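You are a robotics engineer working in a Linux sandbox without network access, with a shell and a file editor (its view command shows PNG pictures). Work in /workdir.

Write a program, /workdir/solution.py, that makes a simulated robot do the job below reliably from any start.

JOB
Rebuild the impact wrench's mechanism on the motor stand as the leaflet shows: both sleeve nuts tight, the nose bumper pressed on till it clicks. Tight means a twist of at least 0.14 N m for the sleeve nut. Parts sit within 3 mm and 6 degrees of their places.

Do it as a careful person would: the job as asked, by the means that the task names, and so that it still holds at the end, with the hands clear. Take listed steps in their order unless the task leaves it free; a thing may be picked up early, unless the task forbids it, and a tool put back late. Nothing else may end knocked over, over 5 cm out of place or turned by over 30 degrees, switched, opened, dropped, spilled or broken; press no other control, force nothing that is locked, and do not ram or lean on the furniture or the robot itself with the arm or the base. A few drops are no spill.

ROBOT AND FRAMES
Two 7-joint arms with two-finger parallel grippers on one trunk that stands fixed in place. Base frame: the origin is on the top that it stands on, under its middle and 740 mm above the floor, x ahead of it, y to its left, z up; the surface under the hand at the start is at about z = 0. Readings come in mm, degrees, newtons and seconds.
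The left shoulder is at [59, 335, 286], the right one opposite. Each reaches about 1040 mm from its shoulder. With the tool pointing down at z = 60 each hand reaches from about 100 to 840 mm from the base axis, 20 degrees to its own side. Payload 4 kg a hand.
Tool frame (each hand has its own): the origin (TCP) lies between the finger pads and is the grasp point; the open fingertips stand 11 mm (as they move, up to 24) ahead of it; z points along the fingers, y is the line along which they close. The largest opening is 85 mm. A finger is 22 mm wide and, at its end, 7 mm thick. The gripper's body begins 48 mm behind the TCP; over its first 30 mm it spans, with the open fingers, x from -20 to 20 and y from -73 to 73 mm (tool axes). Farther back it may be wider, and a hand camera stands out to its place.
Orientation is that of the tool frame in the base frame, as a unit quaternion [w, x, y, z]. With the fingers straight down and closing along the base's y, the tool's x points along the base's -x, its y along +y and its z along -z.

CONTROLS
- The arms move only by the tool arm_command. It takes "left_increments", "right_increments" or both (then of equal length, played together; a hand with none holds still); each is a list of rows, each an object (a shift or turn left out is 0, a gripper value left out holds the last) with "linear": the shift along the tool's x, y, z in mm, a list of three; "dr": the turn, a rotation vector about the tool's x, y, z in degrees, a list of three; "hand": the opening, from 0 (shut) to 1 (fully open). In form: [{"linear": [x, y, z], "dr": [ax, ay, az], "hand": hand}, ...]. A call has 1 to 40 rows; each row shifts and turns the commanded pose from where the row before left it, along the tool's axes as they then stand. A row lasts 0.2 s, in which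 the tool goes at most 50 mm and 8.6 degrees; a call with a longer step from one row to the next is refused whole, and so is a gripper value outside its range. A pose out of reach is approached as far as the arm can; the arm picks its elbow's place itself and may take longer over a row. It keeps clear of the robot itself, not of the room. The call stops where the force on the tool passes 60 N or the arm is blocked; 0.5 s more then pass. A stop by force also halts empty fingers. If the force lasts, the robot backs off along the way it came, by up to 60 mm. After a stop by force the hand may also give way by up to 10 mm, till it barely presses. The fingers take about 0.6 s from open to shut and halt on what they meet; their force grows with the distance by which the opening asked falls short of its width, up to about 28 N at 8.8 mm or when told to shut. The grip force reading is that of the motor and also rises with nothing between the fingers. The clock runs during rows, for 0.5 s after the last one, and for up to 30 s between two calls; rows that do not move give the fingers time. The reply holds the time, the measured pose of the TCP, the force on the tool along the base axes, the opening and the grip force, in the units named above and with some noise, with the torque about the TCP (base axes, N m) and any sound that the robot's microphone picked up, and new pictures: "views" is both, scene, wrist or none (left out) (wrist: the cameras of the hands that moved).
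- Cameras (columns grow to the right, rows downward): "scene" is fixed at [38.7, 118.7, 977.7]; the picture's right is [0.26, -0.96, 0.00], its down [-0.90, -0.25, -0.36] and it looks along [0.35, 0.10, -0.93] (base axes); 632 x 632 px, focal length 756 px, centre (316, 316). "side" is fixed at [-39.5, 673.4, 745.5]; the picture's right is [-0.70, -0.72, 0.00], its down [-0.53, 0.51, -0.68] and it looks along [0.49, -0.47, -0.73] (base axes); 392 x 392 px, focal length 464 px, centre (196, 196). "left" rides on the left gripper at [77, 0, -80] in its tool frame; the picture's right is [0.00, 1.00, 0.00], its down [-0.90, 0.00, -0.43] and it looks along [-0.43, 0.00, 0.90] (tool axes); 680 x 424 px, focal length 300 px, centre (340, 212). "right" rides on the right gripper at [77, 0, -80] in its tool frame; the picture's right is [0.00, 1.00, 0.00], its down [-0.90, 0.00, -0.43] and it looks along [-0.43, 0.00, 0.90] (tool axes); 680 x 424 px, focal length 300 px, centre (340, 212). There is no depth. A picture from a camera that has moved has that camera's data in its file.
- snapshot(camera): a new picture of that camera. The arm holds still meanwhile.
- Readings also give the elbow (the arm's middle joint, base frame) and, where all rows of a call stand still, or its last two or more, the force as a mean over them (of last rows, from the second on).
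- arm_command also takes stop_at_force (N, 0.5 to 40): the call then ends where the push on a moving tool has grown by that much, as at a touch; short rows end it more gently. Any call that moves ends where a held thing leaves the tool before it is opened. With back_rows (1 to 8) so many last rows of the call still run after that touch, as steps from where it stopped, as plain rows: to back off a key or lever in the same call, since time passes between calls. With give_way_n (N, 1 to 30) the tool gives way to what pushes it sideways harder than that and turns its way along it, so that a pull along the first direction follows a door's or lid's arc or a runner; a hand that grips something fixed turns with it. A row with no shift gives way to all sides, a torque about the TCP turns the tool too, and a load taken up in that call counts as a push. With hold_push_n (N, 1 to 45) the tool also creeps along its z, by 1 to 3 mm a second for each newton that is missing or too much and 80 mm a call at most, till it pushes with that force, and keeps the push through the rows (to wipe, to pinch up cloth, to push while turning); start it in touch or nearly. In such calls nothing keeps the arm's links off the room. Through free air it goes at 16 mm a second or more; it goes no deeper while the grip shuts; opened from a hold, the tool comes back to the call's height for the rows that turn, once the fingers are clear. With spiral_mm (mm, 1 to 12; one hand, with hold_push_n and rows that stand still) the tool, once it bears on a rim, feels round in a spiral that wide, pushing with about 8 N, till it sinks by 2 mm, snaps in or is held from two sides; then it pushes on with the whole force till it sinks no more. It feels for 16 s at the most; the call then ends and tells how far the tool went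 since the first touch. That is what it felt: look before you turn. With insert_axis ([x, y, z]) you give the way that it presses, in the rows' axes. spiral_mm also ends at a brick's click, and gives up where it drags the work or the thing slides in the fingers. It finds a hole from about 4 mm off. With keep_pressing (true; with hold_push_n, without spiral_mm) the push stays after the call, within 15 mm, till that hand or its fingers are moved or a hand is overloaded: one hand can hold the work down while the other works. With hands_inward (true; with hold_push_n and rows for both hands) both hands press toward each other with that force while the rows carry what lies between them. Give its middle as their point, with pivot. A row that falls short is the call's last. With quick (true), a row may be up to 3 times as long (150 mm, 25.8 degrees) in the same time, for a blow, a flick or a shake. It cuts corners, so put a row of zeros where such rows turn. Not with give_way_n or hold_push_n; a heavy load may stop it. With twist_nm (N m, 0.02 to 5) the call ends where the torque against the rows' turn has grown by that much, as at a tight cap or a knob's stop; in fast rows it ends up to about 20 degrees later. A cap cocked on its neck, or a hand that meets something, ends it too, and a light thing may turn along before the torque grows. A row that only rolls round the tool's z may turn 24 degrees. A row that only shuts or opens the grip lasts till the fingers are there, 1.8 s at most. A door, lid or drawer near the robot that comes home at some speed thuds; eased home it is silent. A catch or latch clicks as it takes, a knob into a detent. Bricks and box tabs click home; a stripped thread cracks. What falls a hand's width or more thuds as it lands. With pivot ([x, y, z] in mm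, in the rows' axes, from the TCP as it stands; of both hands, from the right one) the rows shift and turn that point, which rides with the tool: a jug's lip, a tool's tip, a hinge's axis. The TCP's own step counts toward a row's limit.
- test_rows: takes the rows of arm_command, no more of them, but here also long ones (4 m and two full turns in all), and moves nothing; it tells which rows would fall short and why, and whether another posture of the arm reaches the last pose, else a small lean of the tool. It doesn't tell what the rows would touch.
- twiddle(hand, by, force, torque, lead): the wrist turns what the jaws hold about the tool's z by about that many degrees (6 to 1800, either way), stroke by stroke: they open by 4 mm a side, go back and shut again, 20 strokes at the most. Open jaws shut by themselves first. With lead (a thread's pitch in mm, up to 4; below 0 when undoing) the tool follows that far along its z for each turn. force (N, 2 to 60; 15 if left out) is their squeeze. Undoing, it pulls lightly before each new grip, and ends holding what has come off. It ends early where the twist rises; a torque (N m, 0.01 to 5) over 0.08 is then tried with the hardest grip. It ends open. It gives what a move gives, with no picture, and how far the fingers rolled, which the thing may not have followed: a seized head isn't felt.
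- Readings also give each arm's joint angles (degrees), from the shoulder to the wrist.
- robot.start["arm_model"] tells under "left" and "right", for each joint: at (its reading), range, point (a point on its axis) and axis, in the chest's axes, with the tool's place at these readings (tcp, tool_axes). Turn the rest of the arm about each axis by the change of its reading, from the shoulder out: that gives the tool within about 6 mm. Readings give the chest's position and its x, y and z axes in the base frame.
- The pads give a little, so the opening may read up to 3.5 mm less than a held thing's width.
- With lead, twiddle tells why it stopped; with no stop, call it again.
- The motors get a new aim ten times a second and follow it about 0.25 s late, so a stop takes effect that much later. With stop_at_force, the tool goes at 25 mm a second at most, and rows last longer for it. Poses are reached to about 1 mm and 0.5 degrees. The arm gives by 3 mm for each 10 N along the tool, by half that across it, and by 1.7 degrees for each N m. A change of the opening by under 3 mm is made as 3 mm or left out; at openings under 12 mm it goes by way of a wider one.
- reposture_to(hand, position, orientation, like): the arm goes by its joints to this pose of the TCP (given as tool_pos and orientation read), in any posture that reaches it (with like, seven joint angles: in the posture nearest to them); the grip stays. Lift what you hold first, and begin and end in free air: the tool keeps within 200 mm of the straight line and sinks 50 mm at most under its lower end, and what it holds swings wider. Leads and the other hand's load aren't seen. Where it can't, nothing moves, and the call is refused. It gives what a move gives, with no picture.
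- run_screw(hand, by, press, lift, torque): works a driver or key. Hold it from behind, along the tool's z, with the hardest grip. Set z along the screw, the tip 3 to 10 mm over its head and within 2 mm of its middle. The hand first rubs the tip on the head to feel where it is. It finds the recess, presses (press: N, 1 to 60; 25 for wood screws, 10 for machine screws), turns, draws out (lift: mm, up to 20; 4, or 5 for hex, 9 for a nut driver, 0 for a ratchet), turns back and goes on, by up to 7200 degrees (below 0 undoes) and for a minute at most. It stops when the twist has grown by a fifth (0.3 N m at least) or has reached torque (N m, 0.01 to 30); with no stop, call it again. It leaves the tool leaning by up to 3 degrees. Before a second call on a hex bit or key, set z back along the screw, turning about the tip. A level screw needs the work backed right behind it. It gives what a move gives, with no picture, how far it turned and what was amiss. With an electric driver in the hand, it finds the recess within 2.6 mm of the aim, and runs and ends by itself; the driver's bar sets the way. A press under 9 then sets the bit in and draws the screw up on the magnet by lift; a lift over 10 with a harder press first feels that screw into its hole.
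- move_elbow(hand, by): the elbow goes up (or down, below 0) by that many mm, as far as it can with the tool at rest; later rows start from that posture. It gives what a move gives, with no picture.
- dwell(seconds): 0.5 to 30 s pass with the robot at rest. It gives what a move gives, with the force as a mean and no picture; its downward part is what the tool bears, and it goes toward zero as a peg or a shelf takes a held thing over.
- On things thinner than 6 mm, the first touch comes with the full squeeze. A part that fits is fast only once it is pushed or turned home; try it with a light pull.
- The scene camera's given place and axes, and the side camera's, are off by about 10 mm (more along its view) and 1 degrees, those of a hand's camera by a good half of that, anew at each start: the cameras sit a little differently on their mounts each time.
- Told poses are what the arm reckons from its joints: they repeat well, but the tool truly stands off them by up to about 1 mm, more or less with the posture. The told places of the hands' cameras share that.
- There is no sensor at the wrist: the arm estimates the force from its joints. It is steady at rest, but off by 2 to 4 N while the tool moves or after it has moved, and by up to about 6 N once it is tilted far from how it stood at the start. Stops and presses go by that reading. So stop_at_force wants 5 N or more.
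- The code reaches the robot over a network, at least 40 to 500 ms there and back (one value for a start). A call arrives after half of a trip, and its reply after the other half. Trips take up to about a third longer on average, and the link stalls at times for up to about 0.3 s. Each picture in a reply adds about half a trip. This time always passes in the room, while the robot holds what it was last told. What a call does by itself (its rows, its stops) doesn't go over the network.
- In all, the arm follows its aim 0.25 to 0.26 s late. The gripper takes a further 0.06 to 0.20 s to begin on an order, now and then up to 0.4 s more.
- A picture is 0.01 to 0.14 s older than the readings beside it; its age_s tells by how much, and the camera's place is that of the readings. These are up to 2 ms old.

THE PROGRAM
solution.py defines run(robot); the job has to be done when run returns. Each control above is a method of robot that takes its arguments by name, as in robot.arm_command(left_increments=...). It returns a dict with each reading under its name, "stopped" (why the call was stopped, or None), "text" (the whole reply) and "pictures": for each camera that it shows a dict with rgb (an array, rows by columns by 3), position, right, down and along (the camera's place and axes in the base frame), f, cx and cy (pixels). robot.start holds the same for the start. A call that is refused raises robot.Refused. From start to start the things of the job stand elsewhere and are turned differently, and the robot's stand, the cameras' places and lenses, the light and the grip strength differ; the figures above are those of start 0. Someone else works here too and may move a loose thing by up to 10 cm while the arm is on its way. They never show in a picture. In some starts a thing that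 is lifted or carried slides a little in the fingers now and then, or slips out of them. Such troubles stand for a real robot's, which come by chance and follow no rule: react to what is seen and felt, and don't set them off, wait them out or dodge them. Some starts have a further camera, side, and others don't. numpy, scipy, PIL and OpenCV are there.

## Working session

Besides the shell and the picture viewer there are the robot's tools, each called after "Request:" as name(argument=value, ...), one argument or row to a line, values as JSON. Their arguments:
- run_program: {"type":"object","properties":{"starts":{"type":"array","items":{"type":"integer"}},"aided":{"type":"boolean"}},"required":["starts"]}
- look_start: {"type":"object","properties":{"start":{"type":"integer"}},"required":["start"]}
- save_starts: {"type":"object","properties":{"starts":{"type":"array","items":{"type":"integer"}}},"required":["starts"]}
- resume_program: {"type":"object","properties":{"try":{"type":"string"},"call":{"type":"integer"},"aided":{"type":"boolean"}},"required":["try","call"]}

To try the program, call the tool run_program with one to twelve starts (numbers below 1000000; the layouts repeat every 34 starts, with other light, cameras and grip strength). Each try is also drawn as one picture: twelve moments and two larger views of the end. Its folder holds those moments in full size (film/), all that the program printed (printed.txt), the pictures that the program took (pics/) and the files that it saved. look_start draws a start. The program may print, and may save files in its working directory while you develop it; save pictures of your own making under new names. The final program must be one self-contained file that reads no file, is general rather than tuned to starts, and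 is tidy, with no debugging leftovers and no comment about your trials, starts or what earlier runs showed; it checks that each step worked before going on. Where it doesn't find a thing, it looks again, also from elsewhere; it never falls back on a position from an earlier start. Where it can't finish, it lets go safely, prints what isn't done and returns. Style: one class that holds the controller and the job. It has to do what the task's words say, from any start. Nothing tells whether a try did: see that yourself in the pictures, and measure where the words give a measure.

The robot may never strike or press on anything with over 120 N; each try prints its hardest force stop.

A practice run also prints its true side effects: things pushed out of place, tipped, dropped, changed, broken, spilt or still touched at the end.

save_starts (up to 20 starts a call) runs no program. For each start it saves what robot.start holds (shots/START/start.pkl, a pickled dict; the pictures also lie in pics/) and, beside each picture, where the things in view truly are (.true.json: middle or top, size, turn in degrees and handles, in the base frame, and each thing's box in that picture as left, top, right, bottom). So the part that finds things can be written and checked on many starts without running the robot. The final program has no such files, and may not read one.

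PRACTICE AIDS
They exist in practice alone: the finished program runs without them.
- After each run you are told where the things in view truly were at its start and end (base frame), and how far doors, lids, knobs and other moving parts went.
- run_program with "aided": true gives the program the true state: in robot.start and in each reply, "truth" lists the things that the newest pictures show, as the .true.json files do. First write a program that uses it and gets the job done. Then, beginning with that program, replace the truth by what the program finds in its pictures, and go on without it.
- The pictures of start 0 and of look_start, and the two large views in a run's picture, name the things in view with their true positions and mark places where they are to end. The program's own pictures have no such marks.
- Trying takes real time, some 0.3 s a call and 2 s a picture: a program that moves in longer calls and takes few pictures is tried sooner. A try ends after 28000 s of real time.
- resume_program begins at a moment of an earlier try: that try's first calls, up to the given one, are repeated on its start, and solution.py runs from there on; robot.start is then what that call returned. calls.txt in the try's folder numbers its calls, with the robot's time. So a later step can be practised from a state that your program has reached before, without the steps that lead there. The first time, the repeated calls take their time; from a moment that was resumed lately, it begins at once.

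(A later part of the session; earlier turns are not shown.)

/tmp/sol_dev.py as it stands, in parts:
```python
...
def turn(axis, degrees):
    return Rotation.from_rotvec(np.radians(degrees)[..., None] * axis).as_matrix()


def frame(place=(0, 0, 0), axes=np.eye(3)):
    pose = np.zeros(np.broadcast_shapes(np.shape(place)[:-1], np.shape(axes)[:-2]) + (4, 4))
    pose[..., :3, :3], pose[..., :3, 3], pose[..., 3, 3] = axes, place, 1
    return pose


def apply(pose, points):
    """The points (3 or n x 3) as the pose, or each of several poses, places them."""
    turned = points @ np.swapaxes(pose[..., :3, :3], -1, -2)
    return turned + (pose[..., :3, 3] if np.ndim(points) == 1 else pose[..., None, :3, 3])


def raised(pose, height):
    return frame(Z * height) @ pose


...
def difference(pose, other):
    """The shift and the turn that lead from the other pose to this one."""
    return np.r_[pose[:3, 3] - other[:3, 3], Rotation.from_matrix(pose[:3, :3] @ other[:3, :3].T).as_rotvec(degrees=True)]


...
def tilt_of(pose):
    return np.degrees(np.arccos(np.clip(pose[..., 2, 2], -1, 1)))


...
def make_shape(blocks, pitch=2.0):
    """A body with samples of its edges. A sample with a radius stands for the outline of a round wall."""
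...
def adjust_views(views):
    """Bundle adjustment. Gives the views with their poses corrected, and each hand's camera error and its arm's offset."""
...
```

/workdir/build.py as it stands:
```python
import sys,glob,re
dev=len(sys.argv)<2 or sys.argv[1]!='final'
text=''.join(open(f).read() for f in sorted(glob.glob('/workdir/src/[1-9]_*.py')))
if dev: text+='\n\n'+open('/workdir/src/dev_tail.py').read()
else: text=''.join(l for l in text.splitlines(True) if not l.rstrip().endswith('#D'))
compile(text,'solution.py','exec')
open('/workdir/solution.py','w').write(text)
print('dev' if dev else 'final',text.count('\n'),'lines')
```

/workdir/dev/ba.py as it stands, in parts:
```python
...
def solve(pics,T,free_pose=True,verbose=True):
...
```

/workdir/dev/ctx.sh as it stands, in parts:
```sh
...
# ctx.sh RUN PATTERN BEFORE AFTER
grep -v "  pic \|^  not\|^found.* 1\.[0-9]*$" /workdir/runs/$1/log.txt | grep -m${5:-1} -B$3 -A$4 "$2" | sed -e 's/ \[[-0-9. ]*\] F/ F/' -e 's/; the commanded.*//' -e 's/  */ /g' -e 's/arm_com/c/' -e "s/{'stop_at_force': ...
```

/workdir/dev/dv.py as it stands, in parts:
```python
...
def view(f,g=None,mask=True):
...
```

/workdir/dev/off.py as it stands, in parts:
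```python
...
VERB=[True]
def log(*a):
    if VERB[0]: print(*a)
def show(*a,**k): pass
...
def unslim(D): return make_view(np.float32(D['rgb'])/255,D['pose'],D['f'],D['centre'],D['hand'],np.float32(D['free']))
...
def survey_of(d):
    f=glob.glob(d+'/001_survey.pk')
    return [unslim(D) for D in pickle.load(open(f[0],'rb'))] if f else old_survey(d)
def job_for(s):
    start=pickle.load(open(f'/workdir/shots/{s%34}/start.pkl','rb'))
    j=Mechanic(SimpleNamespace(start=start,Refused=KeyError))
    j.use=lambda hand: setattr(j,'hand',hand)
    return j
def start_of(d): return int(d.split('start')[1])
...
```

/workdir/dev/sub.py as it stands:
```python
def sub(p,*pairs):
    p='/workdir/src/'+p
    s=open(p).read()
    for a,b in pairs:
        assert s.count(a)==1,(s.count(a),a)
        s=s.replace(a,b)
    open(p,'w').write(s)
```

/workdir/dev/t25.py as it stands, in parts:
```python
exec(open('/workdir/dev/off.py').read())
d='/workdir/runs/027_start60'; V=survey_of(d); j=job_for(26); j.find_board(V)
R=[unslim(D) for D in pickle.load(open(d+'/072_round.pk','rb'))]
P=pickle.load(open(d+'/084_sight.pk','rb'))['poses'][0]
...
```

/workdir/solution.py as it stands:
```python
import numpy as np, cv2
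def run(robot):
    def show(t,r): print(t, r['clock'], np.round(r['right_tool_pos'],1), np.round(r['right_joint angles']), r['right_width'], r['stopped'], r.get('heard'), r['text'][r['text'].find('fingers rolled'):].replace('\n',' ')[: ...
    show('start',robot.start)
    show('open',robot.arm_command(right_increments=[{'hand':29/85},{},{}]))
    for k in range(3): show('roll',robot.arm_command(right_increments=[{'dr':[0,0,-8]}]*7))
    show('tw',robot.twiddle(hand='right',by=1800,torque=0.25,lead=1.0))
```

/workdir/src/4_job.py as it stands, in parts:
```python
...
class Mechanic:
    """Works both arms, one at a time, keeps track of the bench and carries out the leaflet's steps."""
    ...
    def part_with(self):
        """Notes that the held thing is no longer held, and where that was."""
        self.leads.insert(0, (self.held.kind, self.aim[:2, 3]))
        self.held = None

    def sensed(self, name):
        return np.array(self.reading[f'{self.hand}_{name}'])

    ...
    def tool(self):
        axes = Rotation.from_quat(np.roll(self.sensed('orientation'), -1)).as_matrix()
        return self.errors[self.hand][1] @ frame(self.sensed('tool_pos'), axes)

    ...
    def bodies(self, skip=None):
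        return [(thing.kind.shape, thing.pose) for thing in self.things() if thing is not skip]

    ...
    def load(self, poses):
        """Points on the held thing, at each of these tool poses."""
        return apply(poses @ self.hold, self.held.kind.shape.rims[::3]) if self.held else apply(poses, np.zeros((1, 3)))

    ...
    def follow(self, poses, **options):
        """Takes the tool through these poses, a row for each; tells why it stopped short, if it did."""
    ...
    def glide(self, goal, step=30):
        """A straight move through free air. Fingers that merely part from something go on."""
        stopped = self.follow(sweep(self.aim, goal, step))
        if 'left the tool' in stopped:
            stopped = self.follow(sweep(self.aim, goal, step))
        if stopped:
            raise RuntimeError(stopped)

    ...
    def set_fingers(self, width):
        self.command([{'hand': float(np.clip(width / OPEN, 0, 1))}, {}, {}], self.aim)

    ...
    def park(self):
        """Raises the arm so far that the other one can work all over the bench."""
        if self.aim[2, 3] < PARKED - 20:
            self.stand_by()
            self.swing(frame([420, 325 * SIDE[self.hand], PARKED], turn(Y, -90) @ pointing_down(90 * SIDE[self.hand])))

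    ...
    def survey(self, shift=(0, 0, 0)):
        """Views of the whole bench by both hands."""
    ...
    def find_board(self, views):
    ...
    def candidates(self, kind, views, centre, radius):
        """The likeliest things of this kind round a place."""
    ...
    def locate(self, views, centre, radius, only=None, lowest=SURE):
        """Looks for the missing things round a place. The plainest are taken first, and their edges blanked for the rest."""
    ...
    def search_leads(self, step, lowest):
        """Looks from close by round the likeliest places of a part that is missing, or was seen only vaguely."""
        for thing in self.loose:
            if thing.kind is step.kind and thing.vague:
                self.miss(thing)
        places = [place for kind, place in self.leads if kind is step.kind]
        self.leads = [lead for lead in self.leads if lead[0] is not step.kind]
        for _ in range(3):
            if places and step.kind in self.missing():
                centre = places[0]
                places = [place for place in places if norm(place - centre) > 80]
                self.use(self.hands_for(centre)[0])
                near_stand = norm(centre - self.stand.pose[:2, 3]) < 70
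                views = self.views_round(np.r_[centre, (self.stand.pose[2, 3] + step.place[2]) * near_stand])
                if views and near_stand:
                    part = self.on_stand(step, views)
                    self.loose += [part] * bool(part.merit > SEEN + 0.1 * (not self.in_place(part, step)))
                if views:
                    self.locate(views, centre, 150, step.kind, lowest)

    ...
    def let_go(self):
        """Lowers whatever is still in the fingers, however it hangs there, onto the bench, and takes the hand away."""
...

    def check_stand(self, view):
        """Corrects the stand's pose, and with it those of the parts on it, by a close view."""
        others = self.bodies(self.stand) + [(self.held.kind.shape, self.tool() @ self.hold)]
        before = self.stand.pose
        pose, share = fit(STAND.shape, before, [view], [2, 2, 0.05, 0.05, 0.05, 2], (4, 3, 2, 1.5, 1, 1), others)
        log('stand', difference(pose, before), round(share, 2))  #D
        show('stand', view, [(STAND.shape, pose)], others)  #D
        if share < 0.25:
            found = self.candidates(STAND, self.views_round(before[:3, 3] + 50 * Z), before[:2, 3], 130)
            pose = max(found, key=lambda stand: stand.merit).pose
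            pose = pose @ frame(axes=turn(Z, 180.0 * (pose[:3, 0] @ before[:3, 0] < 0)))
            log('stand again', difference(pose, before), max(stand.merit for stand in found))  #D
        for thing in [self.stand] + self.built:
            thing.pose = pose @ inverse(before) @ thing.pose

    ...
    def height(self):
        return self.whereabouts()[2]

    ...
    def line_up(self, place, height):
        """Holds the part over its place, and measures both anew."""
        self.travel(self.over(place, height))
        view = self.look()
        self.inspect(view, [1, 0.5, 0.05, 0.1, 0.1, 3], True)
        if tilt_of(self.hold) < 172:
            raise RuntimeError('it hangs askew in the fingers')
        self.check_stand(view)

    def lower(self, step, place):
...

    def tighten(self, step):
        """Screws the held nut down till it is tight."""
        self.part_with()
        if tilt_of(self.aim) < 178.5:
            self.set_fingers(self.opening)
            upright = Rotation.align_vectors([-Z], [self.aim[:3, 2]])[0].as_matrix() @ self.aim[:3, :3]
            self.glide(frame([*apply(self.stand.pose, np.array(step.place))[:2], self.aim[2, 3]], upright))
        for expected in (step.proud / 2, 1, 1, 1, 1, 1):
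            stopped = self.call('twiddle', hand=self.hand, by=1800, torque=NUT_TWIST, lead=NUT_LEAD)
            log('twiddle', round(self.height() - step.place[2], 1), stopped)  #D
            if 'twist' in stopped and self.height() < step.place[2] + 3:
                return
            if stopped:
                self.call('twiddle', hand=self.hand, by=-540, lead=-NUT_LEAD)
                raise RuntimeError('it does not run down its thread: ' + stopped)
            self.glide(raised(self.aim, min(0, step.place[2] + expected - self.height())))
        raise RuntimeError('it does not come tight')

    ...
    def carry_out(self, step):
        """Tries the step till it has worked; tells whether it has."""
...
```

```bash
cd /workdir; grep -c "stand again" runs/02[2-9]*/log.txt runs/030*/log.txt | grep -v ":0"; cat > /tmp/e.py <<'E'
exec(open('/workdir/dev/sub.py').read())
sub('4_job.py',
('''    def tighten(self, step):
        """Screws the held nut down till it is tight."""
        self.part_with()
        if tilt_of(self.aim) < 178.5:
            self.set_fingers(self.opening)
            upright = Rotation.align_vectors([-Z], [self.aim[:3, 2]])[0].as_matrix() @ self.aim[:3, :3]
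            self.glide(frame([*apply(self.stand.pose, np.array(step.place))[:2], self.aim[2, 3]], upright))
        for expected in (step.proud / 2, 1, 1, 1, 1, 1):
            stopped''','''    def wind_back(self, step, height):
        """Centres the open hand on the nut, no higher than it should be by now, and turns the wrist back for a long stroke."""
        wound = self.arms[self.hand].signs[6] * self.sensed('joint angles')[6]
        if wound > 0 or tilt_of(self.aim) < 178.5 or self.height() > height + 1:
            self.set_fingers(self.opening)
            upright = Rotation.align_vectors([-Z], [self.aim[:3, 2]])[0].as_matrix() @ self.aim[:3, :3]
            stud = apply(self.stand.pose, np.array(step.place))
            self.glide(frame([*stud[:2], self.aim[2, 3] - max(0, self.height() - height)], upright))
            self.follow(self.aim @ frame(axes=turn(Z, -np.arange(0, wound + 40, 8))))

    def tighten(self, step):
        """Screws the held nut down till it is tight."""
        self.part_with()
        for proud in (step.proud + 2, step.proud / 2, 1, 1, 1, 1):
            self.wind_back(step, step.place[2] + proud)
            stopped'''),
('''                raise RuntimeError('it does not run down its thread: ' + stopped)
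            self.glide(raised(self.aim, min(0, step.place[2] + expected - self.height())))
''','''                raise RuntimeError('it does not run down its thread: ' + stopped)
'''),
('''    def check_stand(self, view):
        """Corrects the stand's pose, and with it those of the parts on it, by a close view."""
        others = self.bodies(self.stand) + [(self.held.kind.shape, self.tool() @ self.hold)]
        before = self.stand.pose
        pose, share = fit(STAND.shape, before, [view], [2, 2, 0.05, 0.05, 0.05, 2], (4, 3, 2, 1.5, 1, 1), others)
        log('stand', difference(pose, before), round(share, 2))  #D
        show('stand', view, [(STAND.shape, pose)], others)  #D
''','''    def check_stand(self, views):
        """Corrects the stand's pose, and with it those of the parts on it, by close views; seeks it if it has moved."""
        others = self.bodies(self.stand) + ([(self.held.kind.shape, self.tool() @ self.hold)] if self.held else [])
        before = self.stand.pose
        pose, share = fit(STAND.shape, before, views, [2, 2, 0.05, 0.05, 0.05, 2], (4, 3, 2, 1.5, 1, 1), others)
        log('stand', difference(pose, before), round(share, 2))  #D
        show('stand', views[0], [(STAND.shape, pose)], others)  #D
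'''),
("        self.check_stand(view)\n","        self.check_stand([view])\n"),
("""                if views and near_stand:
                    part""","""                if views and near_stand:
                    self.check_stand(views)
                    part"""),
)
E
python3 /tmp/e.py && python3 build.py; cat > dev/t26.py <<'E'
exec(open('/workdir/dev/off.py').read())
VERB[0]=False
import re
for d in sorted(glob.glob('/workdir/runs/02[4-9]*')+glob.glob('/workdir/runs/030*')):
    files=sorted(glob.glob(d+'/*.pk'))
    stand=None
    for f in files:
        if f.endswith('_stand.pk'): last=f
        if f.endswith('_round.pk') and '_stand.pk' in ''.join(files[:files.index(f)]):
            S=pickle.load(open(last,'rb')); P=S['poses'][0]
            V=[unslim(D) for D in pickle.load(open(f,'rb'))]
            if len(V)<2: continue
            A=sum(np.eye(3)-np.outer(v.pose[:3,2],v.pose[:3,2]) for v in V); c=np.linalg.solve(A,sum((np.eye(3)-np.outer(v.pose[:3,2],v.pose[:3,2]))@v.pose[:3,3] for v in V))
            if norm(c[:2]-P[:2,3])<70:
                others=[(make_shape([Block(*b) for b in bl]),p) for bl,p in S['others'][:-1] if norm(p[:2,3]-P[:2,3])<60]
                pose,share=fit(STAND.shape,P,V,[2,2,.05,.05,.05,2],(4,3,2,1.5,1,1),others)
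                print(f[14:],len(V),c.round(),difference(pose,P).round(1),round(share,2))
                if share<.25:
                    j=job_for(start_of(d)); j.find_board(survey_of(d)); j.stand=SimpleNamespace(kind=STAND,pose=P)
                    F=sorted(j.candidates(STAND,V,P[:2,3],130),key=lambda t:-t.merit)
                    print([(t.pose[:3,3].round(1),round(np.degrees(np.arctan2(t.pose[1,0],t.pose[0,0]))),round(t.merit,2)) for t in F[:3]])
E
python3 dev/t26.py
```

```text
dev 1696 lines
025_start23/043_round.pk 4 [367. -55.  89.] [ 0.2 -0.4 -0.  -0.   0.   0.1] 0.4
030_start56/118_round.pk 4 [382. 118.  89.] [ 1.1 -0.2  0.  -0.  -0.  -0.7] 0.08
[(array([371.6, 138.4,  12. ]), 114, np.float64(0.68)), (array([359.2, 166.6,  12. ]), -66, np.float64(0.32)), (array([385.2, 108.1,  12. ]), -66, np.float64(0.3))]
030_start56/125_round.pk 4 [352. 180.  85.] [ 0.2  0.1  0.   0.  -0.  -0.7] 0.05
[(array([371.4, 138.4,  12. ]), -66, np.float64(0.72)), (array([358.5, 167.8,  12. ]), 114, np.float64(0.32)), (array([384.6, 108.7,  12. ]), -66, np.float64(0.29))]
030_start56/134_round.pk 4 [355. 185.  86.] [-0.1  0.2 -0.  -0.  -0.  -0.7] 0.05
[(array([371.4, 138.2,  12. ]), 114, np.float64(0.71)), (array([384.3, 109.6,  12. ]), 114, np.float64(0.32)), (array([358. , 168.6,  12. ]), -66, np.float64(0.29))]
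030_start56/140_round.pk 4 [353. 180.  85.] [-0.2  0.1  0.   0.  -0.  -0.2] 0.05
[(array([371.4, 138.5,  12. ]), 114, np.float64(0.7)), (array([357.9, 169.3,  12. ]), 114, np.float64(0.3)), (array([383.3, 111.7,  12. ]), -66, np.float64(0.28))]
```

```bash
cd /workdir; cat > /tmp/e.py <<'E'
exec(open('/workdir/dev/sub.py').read())
sub('4_job.py',
('''            pose = max(found, key=lambda stand: stand.merit).pose
            pose = pose @ frame(axes=turn(Z, 180.0 * (pose[:3, 0] @ before[:3, 0] < 0)))
            log('stand again', difference(pose, before), max(stand.merit for stand in found))  #D
''','''            best = max(found, key=lambda stand: stand.merit)
            log('stand again', difference(best.pose, before), best.merit)  #D
            if best.merit < 0.42:
                raise RuntimeError('the stand is not seen')
            pose = best.pose @ frame(axes=turn(Z, 180.0 * (best.pose[:3, 0] @ before[:3, 0] < 0)))
'''))
E
python3 /tmp/e.py; python3 build.py; cat >> solution.py <<'E'


def _run(robot):
    j = Mechanic(robot); j.hand = 'right'; j.aim = j.tool()
    mk = lambda kind, pose: SimpleNamespace(kind=kind, pose=pose, views=[], merit=1, vague=False)
    j.stand = mk(STAND, frame([380.8, 164.2, 12], turn(Z, 90)))
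    j.built = [mk(s.kind, j.stand.pose @ frame(s.place)) for s in STEPS[:13]]
    j.set_fingers(28); j.opening = 28
    j.glide(raised(j.aim, 60), 9)
    views, j.errors = adjust_views(j.survey()); j.aim = j.errors[j.hand][1] @ j.aim
    j.find_board(views); j.locate(views, j.board[:2, 3], 480, BUMPER)
    j.leads = [(NUT, np.array([383., 115]))]
    print([j.carry_out(s) for s in STEPS[13:]])
    j.let_go(); j.park()
E
```

```text
dev 1698 lines
```

Request:
resume_program(
  try="runs/030_start56",
  call=543,
)

```text
start 56: the program ran to its end; ended at 1562 s after 186 calls; force stops 0; side effects: none; picture: runs/033_start56/film.png
truly, at the start (base frame, mm): motor stand middle [381.0, 164.0, 57.0], turned -90.0 degrees; sun gear middle [362.0, 466.0, 18.0], turned -47.0 degrees; planet gear middle [382.0, 518.0, 18.0], turned -94.0 degrees; planet gear middle [187.0, 368.0, 6.0], turned -153.0 degrees; planet gear middle [303.0, 225.0, 18.0], turned -81.0 degrees; ring gear middle [441.0, 361.0, 18.0], turned -176.0 degrees; cam shaft middle [463.0, 280.0, 43.0], turned -47.0 degrees; spring seat middle [255.0, 387.0, 19.0], turned 100.0 degrees; hammer spring middle [473.0, 119.0, 23.0], turned -69.0 degrees; impact hammer middle [526.0, 417.0, 21.0], turned -164.0 degrees; square drive anvil middle [252.0, -70.0, 37.0], turned 179.0 degrees; bronze bushing middle [264.0, -6.0, 18.0], turned -157.0 degrees; hammer case middle [470.0, -29.0, 60.0], turned 77.0 degrees; sleeve nut middle [358.0, 24.0, 55.0], turned -90.0 degrees; sleeve nut middle [358.0, -46.0, 55.0], turned -90.0 degrees; nose bumper middle [210.0, 117.0, 13.0], turned -92.0 degrees
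truly, at the end (base frame, mm): motor stand middle [372.0, 138.0, 57.0], turned -66.0 degrees; square drive anvil middle [372.0, 138.0, 172.0], turned -72.0 degrees; hammer case middle [372.0, 139.0, 130.0], turned -66.0 degrees; sleeve nut middle [353.0, 181.0, 131.0], turned 176.0 degrees; sleeve nut middle [390.0, 96.0, 137.0], turned 79.0 degrees; nose bumper middle [372.0, 139.0, 173.0], turned 175.0 degrees
[True, True]
```

```bash
cd /workdir; grep -v "  pic \|^  not" runs/033_start56/log.txt | awk '/===== sleeve/{f=1} f' | sed -e 's/; the commanded.*//' -e 's/  */ /g' -e 's/arm_com/c/' -e "s/{'stop_at_force': 7}/feel/" -e 's/ \[[-0-9. ]*\] F/ F/' | cut -c1-190 | awk '/^stand/{f=1} f' | grep -v "^travel" | sed -n '1,3p;17,60p'; ls runs/033_start56/*.pk | xargs -n1 basename | tr '\n' ' '
```

```text
stand [ 0.68 0.12 0. 0. -0. -0.76] 0.08
 > 1349.5 r c 18 [339.8 120.1 243.1] F [0.5, -0.3, 0.2] Tz 0.17 w 28.0 0.0 j [60, 30, -5, 79, 12, 67, -27] 
 > 1353.4 r c 16 [301.7 157.3 242.5] F [0.4, -0.3, -0.8] Tz 0.05 w 28.0 0.0 j [57, 34, -28, 79, 36, 71, 65] 
on stand [(-0.1, 0.93), (3.5, 0.84), (10.3, 0.67)]
plan sleeve nut left True pitch 0 pick 0 w 20.8 32.8 merit 7.1
 > 1380.8 r c 5 [380.2 46.9 299.6] F [0.7, -1.4, -2.3] Tz 0.0 w 28.0 0.0 j [36, 13, 5, 104, -41, 51, -98] 
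 > 1391.1 r repostu 0 [ 329.9 -330.1 379.9] F [1.5, -0.1, -1.4] Tz 0.19 w 28.0 0.1 j [4, -6, 4, 99, 0, 87, 90] 
 > 1393.9 r repostu 0 [ 420.1 -325.2 910.6] F [0.7, -2.8, -0.3] Tz 0.4 w 28.0 0.0 j [6, -22, 0, 64, 8, 48, 85] 
 > 1396.8 l repostu 0 [330. 330.1 380.2] F [0.3, -0.6, 0.9] Tz 0.18 w 53.1 0.0 j [2, -6, 2, 99, 0, 87, 90] 
 > 1398.5 l c 3 [329.8 330. 379.9] F [0.6, -0.6, 0.5] Tz 0.21 w 33.3 0.0 j [2, -6, 2, 99, 0, 87, 90] 
 > 1400.3 l c 5 [352.3 180.1 379.8] F [-1.2, -0.2, 1.1] Tz 0.01 w 33.3 0.1 j [14, 2, -14, 91, 1, 87, 39] 
 > 1402.4 l c 7 [353.1 180.4 251.7] F [-2.0, -0.8, 1.0] Tz 0.08 w 33.3 0.1 j [14, 7, -15, 110, 2, 63, 37] 
sight sleeve nut [-0.02 0.94 0. 0. 0. 0.09] 0.8 0.8
 > 1404.2 l c 3 [352.5 181.5 213.5] F [-0.5, 0.3, 1.1] Tz 0.38 w 33.3 0.0 j [14, 10, -14, 115, 3, 56, 36] 
 > 1406.5 l c 8 feel [352.7 181.1 192. ] F [-0.5, 0.2, 2.7] Tz 0.3 w 33.3 0.1 j [15, 12, -14, 117, 4, 51, 35] 
 > 1408.0 l c 3 [353.2 181.3 192.3] F [1.9, 1.0, 2.7] Tz 0.29 w 20.8 31.7 j [14, 12, -14, 117, 4, 51, 35] 
in hand [-0.56 -0.13 -0. -0. 0.01 0. ] 0.58
 > 1409.9 l c 3 [352.7 181.2 192.2] F [-0.2, 0.0, 1.9] Tz 0.21 w 27.5 0.1 j [15, 12, -14, 117, 4, 51, 35] 
 > 1410.8 l c 1 [352.7 181.2 192.1] F [0.0, 0.2, 2.2] Tz 0.22 w 27.5 0.2 j [15, 12, -14, 117, 4, 51, 35] 
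 > 1413.5 l c 10 [353.2 180.7 191.9] F [-0.2, -0.7, 2.1] Tz 0.17 w 27.5 0.1 j [24, 12, -3, 117, 1, 51, -34] 
 > 1425.0 l twiddle 0 {'by': 1800, 'torque': 0.25, 'lead': 1.0} F [-0.7, -0.4, -0.6] Tz -0.02 w 32.0 0.1 j [24, 12, -3, 117, 1, 51, -32] the twist at the wrist rose to the torque asked for 
twiddle -0.4 the twist at the wrist rose to the torque asked for
 > 1426.9 l c 6 [352.7 181.5 237.5] F [-1.3, 0.3, 0.7] Tz -0.03 w 32.0 0.2 j [24, 8, -3, 112, 0, 60, -31] 
on stand [(-0.5, 1.0), (10.7, 0.54)]

===== nose bumper
plan nose bumper right False pitch 10 pick 8 w 42 54 merit 14.9
 > 1429.5 l c 3 [353. 181.5 300.4] F [-0.6, 0.3, 0.9] Tz 0.07 w 32.0 0.1 j [23, 4, -4, 104, 0, 72, -31] 
 > 1436.5 l repostu 0 [330.1 330.1 380.3] F [1.0, -1.1, 1.6] Tz 0.1 w 32.0 0.1 j [3, -6, 3, 99, 0, 87, 90] 
 > 1439.3 l repostu 0 [420.4 324.9 910.3] F [1.2, -3.8, 0.2] Tz 0.89 w 32.0 0.1 j [6, -22, 0, 64, 7, 48, 85] 
 > 1442.2 r repostu 0 [ 329.6 -329.7 379.6] F [1.9, -0.1, 0.4] Tz -0.04 w 28.0 0.1 j [4, -6, 4, 99, 0, 87, 90] 
 > 1443.9 r c 3 [ 329.9 -329.8 380.2] F [1.6, -0.8, 0.4] Tz 0.04 w 54.1 0.1 j [4, -6, 4, 99, 0, 87, 90] 
 > 1444.8 r c 1 [ 320.1 -297.9 379.7] F [0.3, -1.2, -0.8] Tz -0.2 w 54.1 0.0 j [7, -8, 0, 100, 0, 87, 89] 
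 > 1445.7 r c 1 [ 311. -266.1 379.6] F [-0.6, -1.8, 0.2] Tz -0.06 w 54.1 0.1 j [6, -8, -7, 100, 0, 86, 90] 
 > 1446.6 r c 1 [ 301.5 -234.3 379.6] F [0.0, -1.0, -0.7] Tz 0.08 w 54.1 0.1 j [10, -8, -10, 101, -1, 86, 90] 
 > 1447.5 r c 1 [ 291.7 -202.4 379.8] F [0.5, -1.5, -1.3] Tz -0.02 w 54.1 0.0 j [13, -8, -14, 100, -1, 86, 89] 
 > 1448.3 r c 1 [ 283.1 -170.3 380.2] F [0.4, -1.9, -1.9] Tz 0.06 w 54.1 0.0 j [16, -7, -18, 99, 0, 85, 88] 
 > 1449.2 r c 1 [ 273.9 -138.1 380.2] F [1.1, -1.0, -0.6] Tz 0.0 w 54.1 0.1 j [19, -5, -22, 98, 0, 85, 88] 
 > 1450.1 r c 1 [ 264.2 -105.9 380.4] F [0.7, -1.8, 0.2] Tz 0.06 w 54.1 0.1 j [23, -3, -26, 96, 2, 84, 87] 
 > 1451.2 r c 1 [255.1 -73.9 380.2] F [1.2, -0.6, -1.2] Tz -0.07 w 54.1 0.1 j [26, 0, -29, 93, 4, 84, 86] 
 > 1452.1 r c 1 [245.6 -42.2 380.6] F [0.9, -1.2, -1.0] Tz 0.1 w 54.1 0.1 j [30, 4, -33, 90, 6, 85, 85] 
 > 1453.0 r c 1 [235.4 -11. 379.8] F [0.3, -1.7, -1.2] Tz 0.07 w 54.1 0.1 j [34, 7, -36, 87, 10, 85, 85] 
 > 1454.9 r c 2 [218.6 52.5 380.7] F [-0.6, -1.2, -0.9] Tz 0.02 w 54.1 0.0 j [43, 16, -40, 79, 17, 88, 86] 
 > 1456.0 r c 2 [198.9 116.3 380.8] F [0.6, -2.7, -0.4] Tz 0.17 w 54.1 0.1 j [53, 24, -42, 68, 24, 93, 90] 
 > 1457.4 r move_el 0 {'by': 100} [198.8 116.4 381. ] F [0.4, -1.2, -1.0] Tz 0.14 w 54.1 0.2 j [58, 22, -32, 69, 20, 91, 94] 
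 > 1459.6 r c 7 [199. 116.4 246.2] F [0.8, -1.3, -0.4] Tz 0.07 w 54.1 0.0 j [58, 26, -29, 88, 22, 69, 88] 
 > 1462.7 r c 8 [198.6 116.7 91.4] F [0.5, -1.5, 0.6] Tz 0.06 w 54.1 0.1 j [62, 38, -24, 101, 32, 46, 78] 
001_round.pk 002_stand.pk 003_round.pk 004_sight.pk 005_hand.pk 006_sits.pk 007_sight.pk 008_sight.pk 009_stand.pk 010_stand.pk 011_sits.pk 
```

```bash
cd /workdir && ls && wc -l src/*.py && cat build.py && tail -40 solution.py
```

```text
all.txt
build.py
dev
pics
runs
shots
solution.py
src
src_b
src_c
src_d
src_old
start0
  207 src/1_head.py
  150 src/2_arm.py
  385 src/3_vision.py
  884 src/4_job.py
   70 src/dev_tail.py
 1696 total
import sys,glob,re
dev=len(sys.argv)<2 or sys.argv[1]!='final'
text=''.join(open(f).read() for f in sorted(glob.glob('/workdir/src/[1-9]_*.py')))
if dev: text+='\n\n'+open('/workdir/src/dev_tail.py').read()
else: text=''.join(l for l in text.splitlines(True) if not l.rstrip().endswith('#D'))
compile(text,'solution.py','exec')
open('/workdir/solution.py','w').write(text)
print('dev' if dev else 'final',text.count('\n'),'lines')
            t = min(mine, key=lambda t: norm(np.array(t['centre']) - c))
            log('  true', (np.array(t['centre']) - c).round(1), 'tilt', t.get('tilt'), round(float(tilt_of(pose))), 'yaw', t.get('yaw'))


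class Spy:
    def __init__(self, robot):
        self._r = robot

    def __getattr__(self, name):
        return getattr(self._r, name)

    def snapshot(self, **a):
        r = self._r.snapshot(**a)
        TRUTH[0] = r.get('truth')
        return r


_run = run


def run(robot):
    try:
        _run(Spy(robot))
    except Exception:
        log(traceback.format_exc())
        print(traceback.format_exc()[-600:])


def _run(robot):
    j = Mechanic(robot); j.hand = 'right'; j.aim = j.tool()
    mk = lambda kind, pose: SimpleNamespace(kind=kind, pose=pose, views=[], merit=1, vague=False)
    j.stand = mk(STAND, frame([380.8, 164.2, 12], turn(Z, 90)))
    j.built = [mk(s.kind, j.stand.pose @ frame(s.place)) for s in STEPS[:13]]
    j.set_fingers(28); j.opening = 28
    j.glide(raised(j.aim, 60), 9)
    views, j.errors = adjust_views(j.survey()); j.aim = j.errors[j.hand][1] @ j.aim
    j.find_board(views); j.locate(views, j.board[:2, 3], 480, BUMPER)
    j.leads = [(NUT, np.array([383., 115]))]
    print([j.carry_out(s) for s in STEPS[13:]])
    j.let_go(); j.park()
```

```bash
cd /workdir && cat src/4_job.py | head -420
```

```text
# ---------------------------------------------------------------- the job

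class Mechanic:
    """Works both arms, one at a time, keeps track of the bench and carries out the leaflet's steps."""

    def __init__(self, robot):
        self.robot, self.reading, self.heard = robot, robot.start, ''
        chest = np.array(robot.start['chest position'])
        self.arms = {hand: read_arm(robot.start['arm_model'][hand], chest) for hand in SIDE}
        self.errors = {hand: (np.eye(4), np.eye(4)) for hand in SIDE}
        self.hand, self.board, self.hues, self.stand = 'left', None, None, None
        self.fixtures, self.loose, self.built = [], [], []
        self.hem = None  # the places that the cloth covers, where the fingers would pinch it
        self.held, self.hold = None, None  # the thing in the fingers, and its pose in the tool frame
        self.span, self.opening = 0, 0  # the fingers' width on it, and the width that lets it go
        self.leads = []  # where to look for the things whose places aren't known: kind and place, the likeliest first
        self.doubted = []  # kinds and places of the finds that came to nothing
        self.troubles = 0  # how often something went wrong; after each time, things are looked at from other sides
        self.tried = []  # the tool poses of the grips that were set out for since the last one that held
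        self.aim = self.tool()

    # ---- readings and pictures

    def call(self, control, aim=None, **arguments):
        """Gives an order, keeps track of the pose that the arm aims at, and tells why it was stopped, if it was."""
        self.reading = getattr(self.robot, control)(**arguments)
        stopped, tool = self.reading['stopped'] or '', self.tool()
        trace(self, control, arguments, aim)  #D
        self.heard += str(self.reading.get('heard', ''))
        if stopped or aim is None or norm(difference(tool, aim)) > 3:
            self.aim = tool
        else:
            self.aim = nudged(aim, 0.1 * difference(tool, aim), aim[:3, 3])
        if self.held:
            self.check_grip(stopped)
        return stopped

    def check_grip(self, stopped):
        force, soft = self.sensed('gripper_force'), self.held.kind is BUMPER
        if 'left the tool' in stopped or self.width() < 3 or (soft and force < 0.7):
            self.part_with()
            raise RuntimeError('it slipped out of the fingers')
        if not soft and (force < 5 or self.width() < self.span - 3):
            raise RuntimeError('it slid in the fingers')

    def part_with(self):
        """Notes that the held thing is no longer held, and where that was."""
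        self.leads.insert(0, (self.held.kind, self.aim[:2, 3]))
        self.held = None

    def sensed(self, name):
        return np.array(self.reading[f'{self.hand}_{name}'])

    def width(self):
        return float(self.sensed('width'))

    def tool(self):
        axes = Rotation.from_quat(np.roll(self.sensed('orientation'), -1)).as_matrix()
        return self.errors[self.hand][1] @ frame(self.sensed('tool_pos'), axes)

    def camera(self):
        """The hand camera's pose in the tool frame."""
        return CAMERA @ self.errors[self.hand][0]

    def look(self):
        """A view from the hand's camera, with the fingers masked."""
        picture = self.robot.snapshot(camera=self.hand)['pictures'][self.hand]
        mount, offset = self.errors[self.hand]
        axes = Rotation.from_matrix(np.c_[picture['right'], picture['down'], picture['along']]).as_matrix()
        lens = SimpleNamespace(pose=self.camera(), f=picture['f'], centre=np.array([picture['cx'], picture['cy']]) - 0.5)
        free = np.zeros(picture['rgb'].shape[:2], np.float32)
        free[3:-3, 3:-3] = 1
        for block in gripper(round(self.width()))[0].blocks:
            grown = corners(block, 8 if self.board is None else 0.6)
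            cv2.fillConvexPoly(free, cv2.convexHull(np.int32(project(lens, grown))), 0)
        pose = offset @ frame(picture['position'], axes) @ mount
        return make_view(np.float32(picture['rgb']) / 255, pose, lens.f, lens.centre, self.hand, free)

    # ---- room to move

    def things(self):
        return [thing for thing in [self.stand, *self.built, *self.loose] if thing is not None]

    def bodies(self, skip=None):
        return [(thing.kind.shape, thing.pose) for thing in self.things() if thing is not skip]

    def summit(self):
        """The height of the highest thing."""
        return max([0] + [apply(pose, shape.rims)[:, 2].max() for shape, pose in self.bodies()])

    def floor(self, places):
        return BOARD_TOP * (beyond(self.board, BOARD_SLAB, places).max(1) < 0)

    def gaps(self, points, skip=None, most=30.0):
        """How far each point is from everything but the bench."""
        gaps = np.full(points.shape[:-1], most)
        for shape, pose in self.fixtures + self.bodies(skip):
            near = norm(points - apply(pose, shape.middle), axis=-1) < shape.reach + most
            gaps[near] = np.minimum(gaps[near], distance(shape.blocks, apply(inverse(pose), points[near])))
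        return gaps

    def bench_gaps(self, points):
        return np.minimum(points[..., 2], distance(BOARD.blocks, apply(inverse(self.board), points)))

    def clearance(self, points, skip=None):
        """How far each point is from everything. The bench, which is known best, counts as twice as far."""
        return np.minimum(2 * self.bench_gaps(points), self.gaps(points, skip, 45.0))

    def room(self, poses, width, skip=None):
        """The hand's clearance at each tool pose; the farther back from the fingertips, the more is kept in reserve."""
        points = gripper(round(width))[1]
        return (self.clearance(apply(poses, points), skip) - reserve(points)).min(-1)

    def slack(self, poses):
        """How easily the arm reaches each tool pose, with its forearm clear of everything."""
        arm = posture(self.arms[self.hand], poses)
        return np.minimum(arm.slack, self.gaps(arm.forearm, most=100.0).min(1) - 55)

    def load(self, poses):
        """Points on the held thing, at each of these tool poses."""
        return apply(poses @ self.hold, self.held.kind.shape.rims[::3]) if self.held else apply(poses, np.zeros((1, 3)))

    def ceiling(self, pose):
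        """The height to which the arm can take the tool straight up from this pose."""
        reached = posture(self.arms[self.hand], raised(pose, np.arange(10, 450, 10)[:, None])).slack > 2
        return pose[2, 3] + 10 * np.cumprod(reached).sum()

    def route(self, goal):
        """The corners of the lowest clear way to the goal (up, across, down), and which way round the wrist rolls."""
        start = self.aim
        lowest = max(start[2, 3], goal[2, 3], 0 if self.held or norm((goal - start)[:2, 3]) < 100 else 145)
        for height, long_way in itertools.product(np.arange(lowest, 430, 20), (False, True)):
            top = [raised(pose, min(height, self.ceiling(pose)) - pose[2, 3]) for pose in (start, goal)]
            across = sweep(*top, 12, long_way)
            arm = posture(self.arms[self.hand], np.r_[sweep(start, top[0], 20), across, sweep(top[1], goal, 20)])
            if arm.slack.min() > 0 and abs(np.diff(arm.joints, axis=0)).max() < 60:
                step = difference(*top)
                near = norm(step[:3]) < 6 and norm(step[3:]) < 6 and not long_way
                if near or min(self.room(across, self.width()).min(), self.clearance(self.load(across)).min()) > 12:
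                    return top, long_way
        return None, False

    # ---- moves

    def command(self, rows, aim=None, **options):
        return self.call('arm_command', aim, **{f'{self.hand}_increments': rows}, **options)

    def follow(self, poses, **options):
        """Takes the tool through these poses, a row for each; tells why it stopped short, if it did."""
        for first in range(0, len(poses), 40):
            some = poses[first:first + 40]
            rows = [{'linear': row[:3, 3].tolist(), 'dr': Rotation.from_matrix(row[:3, :3]).as_rotvec(degrees=True).tolist()}
                    for row in inverse(np.r_[[self.aim], some[:-1]]) @ some]
            stopped = self.command(rows, some[-1], **options)
            if stopped:
                return stopped
        return ''

    def glide(self, goal, step=30):
        """A straight move through free air. Fingers that merely part from something go on."""
        stopped = self.follow(sweep(self.aim, goal, step))
        if 'left the tool' in stopped:
            stopped = self.follow(sweep(self.aim, goal, step))
        if stopped:
            raise RuntimeError(stopped)

    def strayed(self):
        """Whether the elbow has left its upright place and come near the wall."""
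        arm = self.arms[self.hand]
        return self.sensed('elbow')[1] - arm.wall < min(125, posture(arm, self.aim[None]).gap[0] - 25)

    def lift_elbow(self):
        self.call('move_elbow', self.aim, hand=self.hand, by=100)

    def cross(self, start, goal, step, long_way=False):
        """Glides in stretches, as the elbow strays on the way, and tells whether it got there.

        It gives up where the elbow nears the wall or the arm falls short."""
        arm, poses = self.arms[self.hand], sweep(start, goal, step, long_way)
        stray = 9 + 0.8 * norm(apply(poses[0], -Z * arm.hand) - apply(start, -Z * arm.hand))
        while len(poses) and norm(difference(goal, self.aim)) > 1:
            count = int(np.clip((self.sensed('elbow')[1] - arm.wall - 75) / stray, 1, 20))
            halt, poses = poses[:count][-1], poses[count:]
            self.glide(halt, step)
            if self.strayed():
                log('elbow', self.sensed('elbow')[1] - arm.wall, posture(arm, self.aim[None]).gap[0])  #D
                self.lift_elbow()
            if self.strayed() or norm(difference(halt, self.tool())) > 6:
                log('gives up', difference(halt, self.tool()))  #D
                return False
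        return True

    def feel(self, goal, step):
        """A slow, straight move that ends at a touch; tells whether it did."""
        return bool(self.follow(sweep(self.aim, goal, step), stop_at_force=7))

    def swing(self, goal):
        """Goes by the joints to a pose high over the bench, ending with the elbow up."""
        told = inverse(self.errors[self.hand][1]) @ goal
        stopped = self.call('reposture_to', goal, hand=self.hand, position=told[:3, 3].tolist(),
                            orientation=np.roll(Rotation.from_matrix(told[:3, :3]).as_quat(), 1).tolist(),
                            like=posture(self.arms[self.hand], goal[None]).joints[0].tolist())
        if stopped:
            raise RuntimeError(stopped)

    def travel(self, goal):
        """Takes the tool over whatever is in the way to the goal."""
        top, long_way = self.route(goal)
        log('travel', goal[:3, 3], None if top is None else round(top[0][2, 3]), long_way)  #D
        if top is not None:
            self.rise(top[0][2, 3])
            if self.cross(*top, 35, long_way):
                if abs(self.sensed('joint angles')[2]) > 30:
                    self.lift_elbow()
                if self.cross(self.aim, goal, 20):
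                    return
        height = max(330, self.summit() + self.aim[2, 3] - self.load(self.aim)[:, 2].min() + 90)
        self.rise(height)
        self.swing(raised(goal, max(0, height - goal[2, 3])))
        self.glide(goal, 20)

    def rise(self, height):
        if height > self.aim[2, 3] + 1:
            self.glide(raised(self.aim, height - self.aim[2, 3]))

    def set_fingers(self, width):
        self.command([{'hand': float(np.clip(width / OPEN, 0, 1))}, {}, {}], self.aim)

    def stand_by(self):
        """Takes the hand to its waiting place, over its own side of the bench."""
        self.rise(300)
        self.swing(frame([330, 330 * SIDE[self.hand], 380], pointing_down(90 * SIDE[self.hand])))

    def park(self):
        """Raises the arm so far that the other one can work all over the bench."""
        if self.aim[2, 3] < PARKED - 20:
            self.stand_by()
            self.swing(frame([420, 325 * SIDE[self.hand], PARKED], turn(Y, -90) @ pointing_down(90 * SIDE[self.hand])))

    def use(self, hand):
        if hand != self.hand:
            self.park()
            self.hand = hand
            self.aim = self.tool()
        if self.aim[2, 3] > 600:
            self.stand_by()

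    def hands_for(self, place):
        """The hand on the place's side of the stand, and the other one."""
        return sorted(SIDE, key=lambda hand: SIDE[hand] * (self.stand.pose[1, 3] - place[1]))

    # ---- finding things

    def survey(self, shift=(0, 0, 0)):
        """Views of the whole bench by both hands."""
        views, lift = [], max(0, self.summit() - 125)
        for hand in ('right', 'left'):
            self.use(hand)
            self.rise(240 + lift)
            for x, y, z, yaw, pitch in SURVEY:
                place = (np.array([x, y, z + lift]) + shift) * [1, SIDE[hand], 1]
                self.swing(frame(place, pointing_down(SIDE[hand] * yaw, pitch)))
                views.append(self.look())
        return views

    def views_round(self, place):
        """Views of a place from four sides."""
        views = []
        for yaw in SIDE[self.hand] * (np.array([0, 90, 180, 270]) + 35 * self.troubles % 90):
            poses = np.array([frame(place, pointing_down(yaw + more, pitch)) @ frame(-CAMERA[:3, 3] - CAMERA[:3, 2] * span)
                              for span, pitch, more in itertools.product((260, 320), (0, 20, -15, 35), (0, -30, 30))])
            poses = poses[(self.slack(poses) > 5) & (self.room(poses, self.width()) > 25) & (poses[:, 2, 3] > 145)]
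            with suppress(IndexError, self.robot.Refused):
                self.travel(poses[0])
                views.append(self.look())
        keep_views('round', views)  #D
        return views

    def map_bench(self):
        """Calibrates the cameras, and finds the board, what stands round it, the stand and the parts."""
        views, self.errors = adjust_views(self.survey())
        self.aim = self.errors[self.hand][1] @ self.aim
        keep_views('survey', views)  #D
        self.find_board(views)
        self.locate(views, self.board[:2, 3], 480)

    def find_board(self, views):
        poses = resting(BOARD, np.eye(3), combinations(np.arange(250, 450, 2.5), np.arange(-280, 280, 2.5)), 0)
        pose = poses[likeness(BOARD, poses, views[::2], 32, 12).argmax()]
        self.board = fit(BOARD, pose, views, [3, 3, 0.01, 0.01, 0.01, 1])[0]
        log('board', self.board[:3, 3])  #D
        heap, self.hem = find_cloth(self.board, views)
        self.fixtures = [(TRUNK, np.eye(4)), (WALLS, self.board), (LEAFLET, find_leaflet(self.board, views)), *heap]
        for arm in self.arms.values():
            arm.wall = self.board[1, 3] - SIDE_WALL
        places = apply(self.board, BOARD_FACE)
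        self.hues = {hand: warmth(mosaic([view for view in views if view.hand == hand], places)) for hand in SIDE}

    def missing(self):
        """The kinds of the things whose places aren't known, once for each thing."""
        wanted = [STAND] + [step.kind for step in STEPS]
        for thing in self.things() + [self.held] * bool(self.held):
            wanted.remove(thing.kind)
        return wanted

    def weigh(self, kind, pose, views, reaches=(2, 1.5, 1), others=(), doubt=None):
        """A thing fitted to the views near this pose, with the merit of the fit."""
        shape = kind.shape
        near = views_of(apply(pose, shape.middle), views)
        if not near:
            return SimpleNamespace(kind=kind, pose=pose, views=[], merit=0, vague=False)
        doubt = doubt or ([3, 3, 0.2, 0.05, 0.05, 8] if tilt_of(pose) < 2 else [3, 3, 1.5, 6, 6, 8])
        pose, share = fit(shape, pose, near, doubt, reaches, others)
        core = apply(pose, shape.core)
        hue = np.median([warmth(lookup(view.image, project(view, core))) - self.hues[view.hand] for view in near])
        merit = likeness(shape, pose[None], near)[0] + share - np.clip(max(kind.hue[0] - hue, hue - kind.hue[1]), 0, 0.25)
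        return SimpleNamespace(kind=kind, pose=pose, views=[], merit=merit, vague=False)

    def suspicion(self, thing):
        """What it counts against a find that others in the same place have come to nothing."""
        return 0.08 * sum(norm(place - thing.pose[:3, 3]) < kind.shape.reach for kind, place in self.doubted if kind is thing.kind)

    def candidates(self, kind, views, centre, radius):
        """The likeliest things of this kind round a place."""
        shape, large = kind.shape, kind.shape.reach > 40
        low, high = np.maximum(centre - radius, [50, -750]), np.minimum(centre + radius, [620, 750])
        if large:
            places = combinations(*(np.arange(a, b, 5 if shape.reach > 50 else 3.5) for a, b in zip(low, high)))
            places = places[beyond(self.board, BOARD_SLAB, places).max(1) < (30 if radius < 500 and not self.stand else 200)]
        else:
            places = busy_places(views, low, high, shape.reach)
        slabs = [(self.board, BOARD_SLAB)]
        if self.stand and kind is not STAND:
            slabs += [(self.stand.pose, STAND_FOOT), (self.stand.pose, STAND_PLATE)]
        poses = likeliest(shape, rest_poses(kind, places, slabs), list(map(coarse, views)) if large else views)
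        others = [] if kind is STAND else self.bodies()
        for other, pose in others + self.fixtures:
            poses = poses[distance(other.blocks, apply(inverse(pose) @ poses, shape.core[:20])).min(1) > -1.5]
        found = []
        while len(poses) and len(found) < 12:
            close = frame(combinations(np.arange(-3, 3.1), np.arange(-3, 3.1), [0])) @ poses[0]
            pose = close[likeness(shape, close, views).argmax()]
            thing = self.weigh(kind, pose, views, (4, 3, 2, 1.5, 1) if large else (2, 1.5, 1), others)
            rims = apply(thing.pose, shape.rims)
            afloat = min([self.bench_gaps(rims).min()] + [distance(other.blocks, apply(inverse(at), rims)).min() for other, at in others])
            thing.merit *= (1 + len(views_of(apply(thing.pose, shape.middle), views, 3))) / 4
            thing.merit -= 0.06 * np.clip(abs(afloat) - 1, 0, 5) + 0.2 * (tilt_of(thing.pose) / 180) ** 2 + self.suspicion(thing)
            found.append(thing)
            middles = apply(poses, shape.middle)
            apart = norm(middles - middles[0], axis=1) > max(5, 0.3 * shape.reach)
            poses = poses[apart | (poses[:, :3, 2] @ poses[0, :3, 2] < 0.9)]
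        return found

    def locate(self, views, centre, radius, only=None, lowest=SURE):
        """Looks for the missing things round a place. The plainest are taken first, and their edges blanked for the rest."""
        rest = list(views)
        for least in (0.9, 0.7, lowest):
            kinds = {kind.name: kind for kind in self.missing() if only is None or kind is only}.values()
            if not kinds:
                return
            leaflet = [body for body in self.fixtures if body[0] is LEAFLET]
            for k, view in enumerate(views):
                rest[k] = without(view, self.bodies() + [(BOARD, self.board)] * (least < 0.9), leaflet)
            found = [thing for kind in kinds for thing in self.candidates(kind, rest, centre, radius)]
            for thing in sorted(found, key=lambda thing: -thing.merit):
                if thing.merit > least and thing.kind in self.missing() and not any(overlapping(thing, other) for other in self.things()):
                    thing.vague = only is None and thing.merit < PLAIN
                    self.admit(thing, views)
                elif least == lowest and thing.kind in self.missing():
                    log('  not', thing.kind.name, apply(thing.pose, thing.kind.shape.middle).round(1), round(tilt_of(thing.pose)), round(thing.merit, 2)) if thing.merit > 0.2 else 0  #D
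                    self.leads.append((thing.kind, thing.pose[:2, 3]))

    def admit(self, thing, views):
        """Adds a found thing to those known. Its pins tell which way round the stand is."""
        log('found', thing.kind.name, apply(thing.pose, thing.kind.shape.middle).round(1), round(tilt_of(thing.pose)), round(thing.merit, 2))  #D
        near = views_of(apply(thing.pose, thing.kind.shape.middle), views, 10)
        thing.views = near[:3]
        if thing.kind is STAND:
            turned = self.weigh(STAND, thing.pose @ frame(axes=turn(Z, 180)), views)
            self.stand = max(thing, turned, key=lambda stand: fit(PIN_HEADS, stand.pose, near, [0.3] * 6, (1.5, 1))[1])
        else:
            self.loose.append(thing)

    def on_stand(self, step, views):
        """The step's part as the views show it best on its way down to its place."""
        heights = {step.place[2], step.place[2] + step.proud, *(gate - 1.5 for gate in step.gates)}
        poses = [self.stand.pose @ frame((*step.place[:2], height)) for height in sorted(heights)]
        rest, found = [without(view, self.bodies()) for view in views], []
        for pose in poses:
            part, alone = (self.weigh(step.kind, pose, some, others=self.bodies(), doubt=[0.7, 0.7, 1.5, 0.3, 0.3, 4])
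                           for some in (views, rest))
            part.merit = (part.merit + alone.merit) / 2 - self.suspicion(part)
            found.append(part)
        log('on stand', [(round(float((inverse(self.stand.pose) @ thing.pose)[2, 3]) - step.place[2], 1), round(float(thing.merit), 2)) for thing in found])  #D
        return max(found, key=lambda thing: thing.merit + 0.1 * self.in_place(thing, step))

    def in_place(self, thing, step):
        """Whether the thing sits in the step's place, or would with only its screwing or pressing left to do."""
        offset = difference(inverse(self.stand.pose) @ thing.pose, frame(step.place))
        period = thing.kind.period
        turned = abs((offset[5] + period / 2) % period - period / 2) if period else 0
        return norm(offset[:2]) < 2.5 and -2.5 < offset[2] < 2.5 + step.proud and tilt_of(thing.pose) < 5 and turned < 5

    def search_leads(self, step, lowest):
        """Looks from close by round the likeliest places of a part that is missing, or was seen only vaguely."""
        for thing in self.loose:
            if thing.kind is step.kind and thing.vague:
                self.miss(thing)
        places = [place for kind, place in self.leads if kind is step.kind]
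        self.leads = [lead for lead in self.leads if lead[0] is not step.kind]
        for _ in range(3):
            if places and step.kind in self.missing():
                centre = places[0]
                places = [place for place in places if norm(place - centre) > 80]
                self.use(self.hands_for(centre)[0])
                near_stand = norm(centre - self.stand.pose[:2, 3]) < 70
                views = self.views_round(np.r_[centre, (self.stand.pose[2, 3] + step.place[2]) * near_stand])
                if views and near_stand:
```

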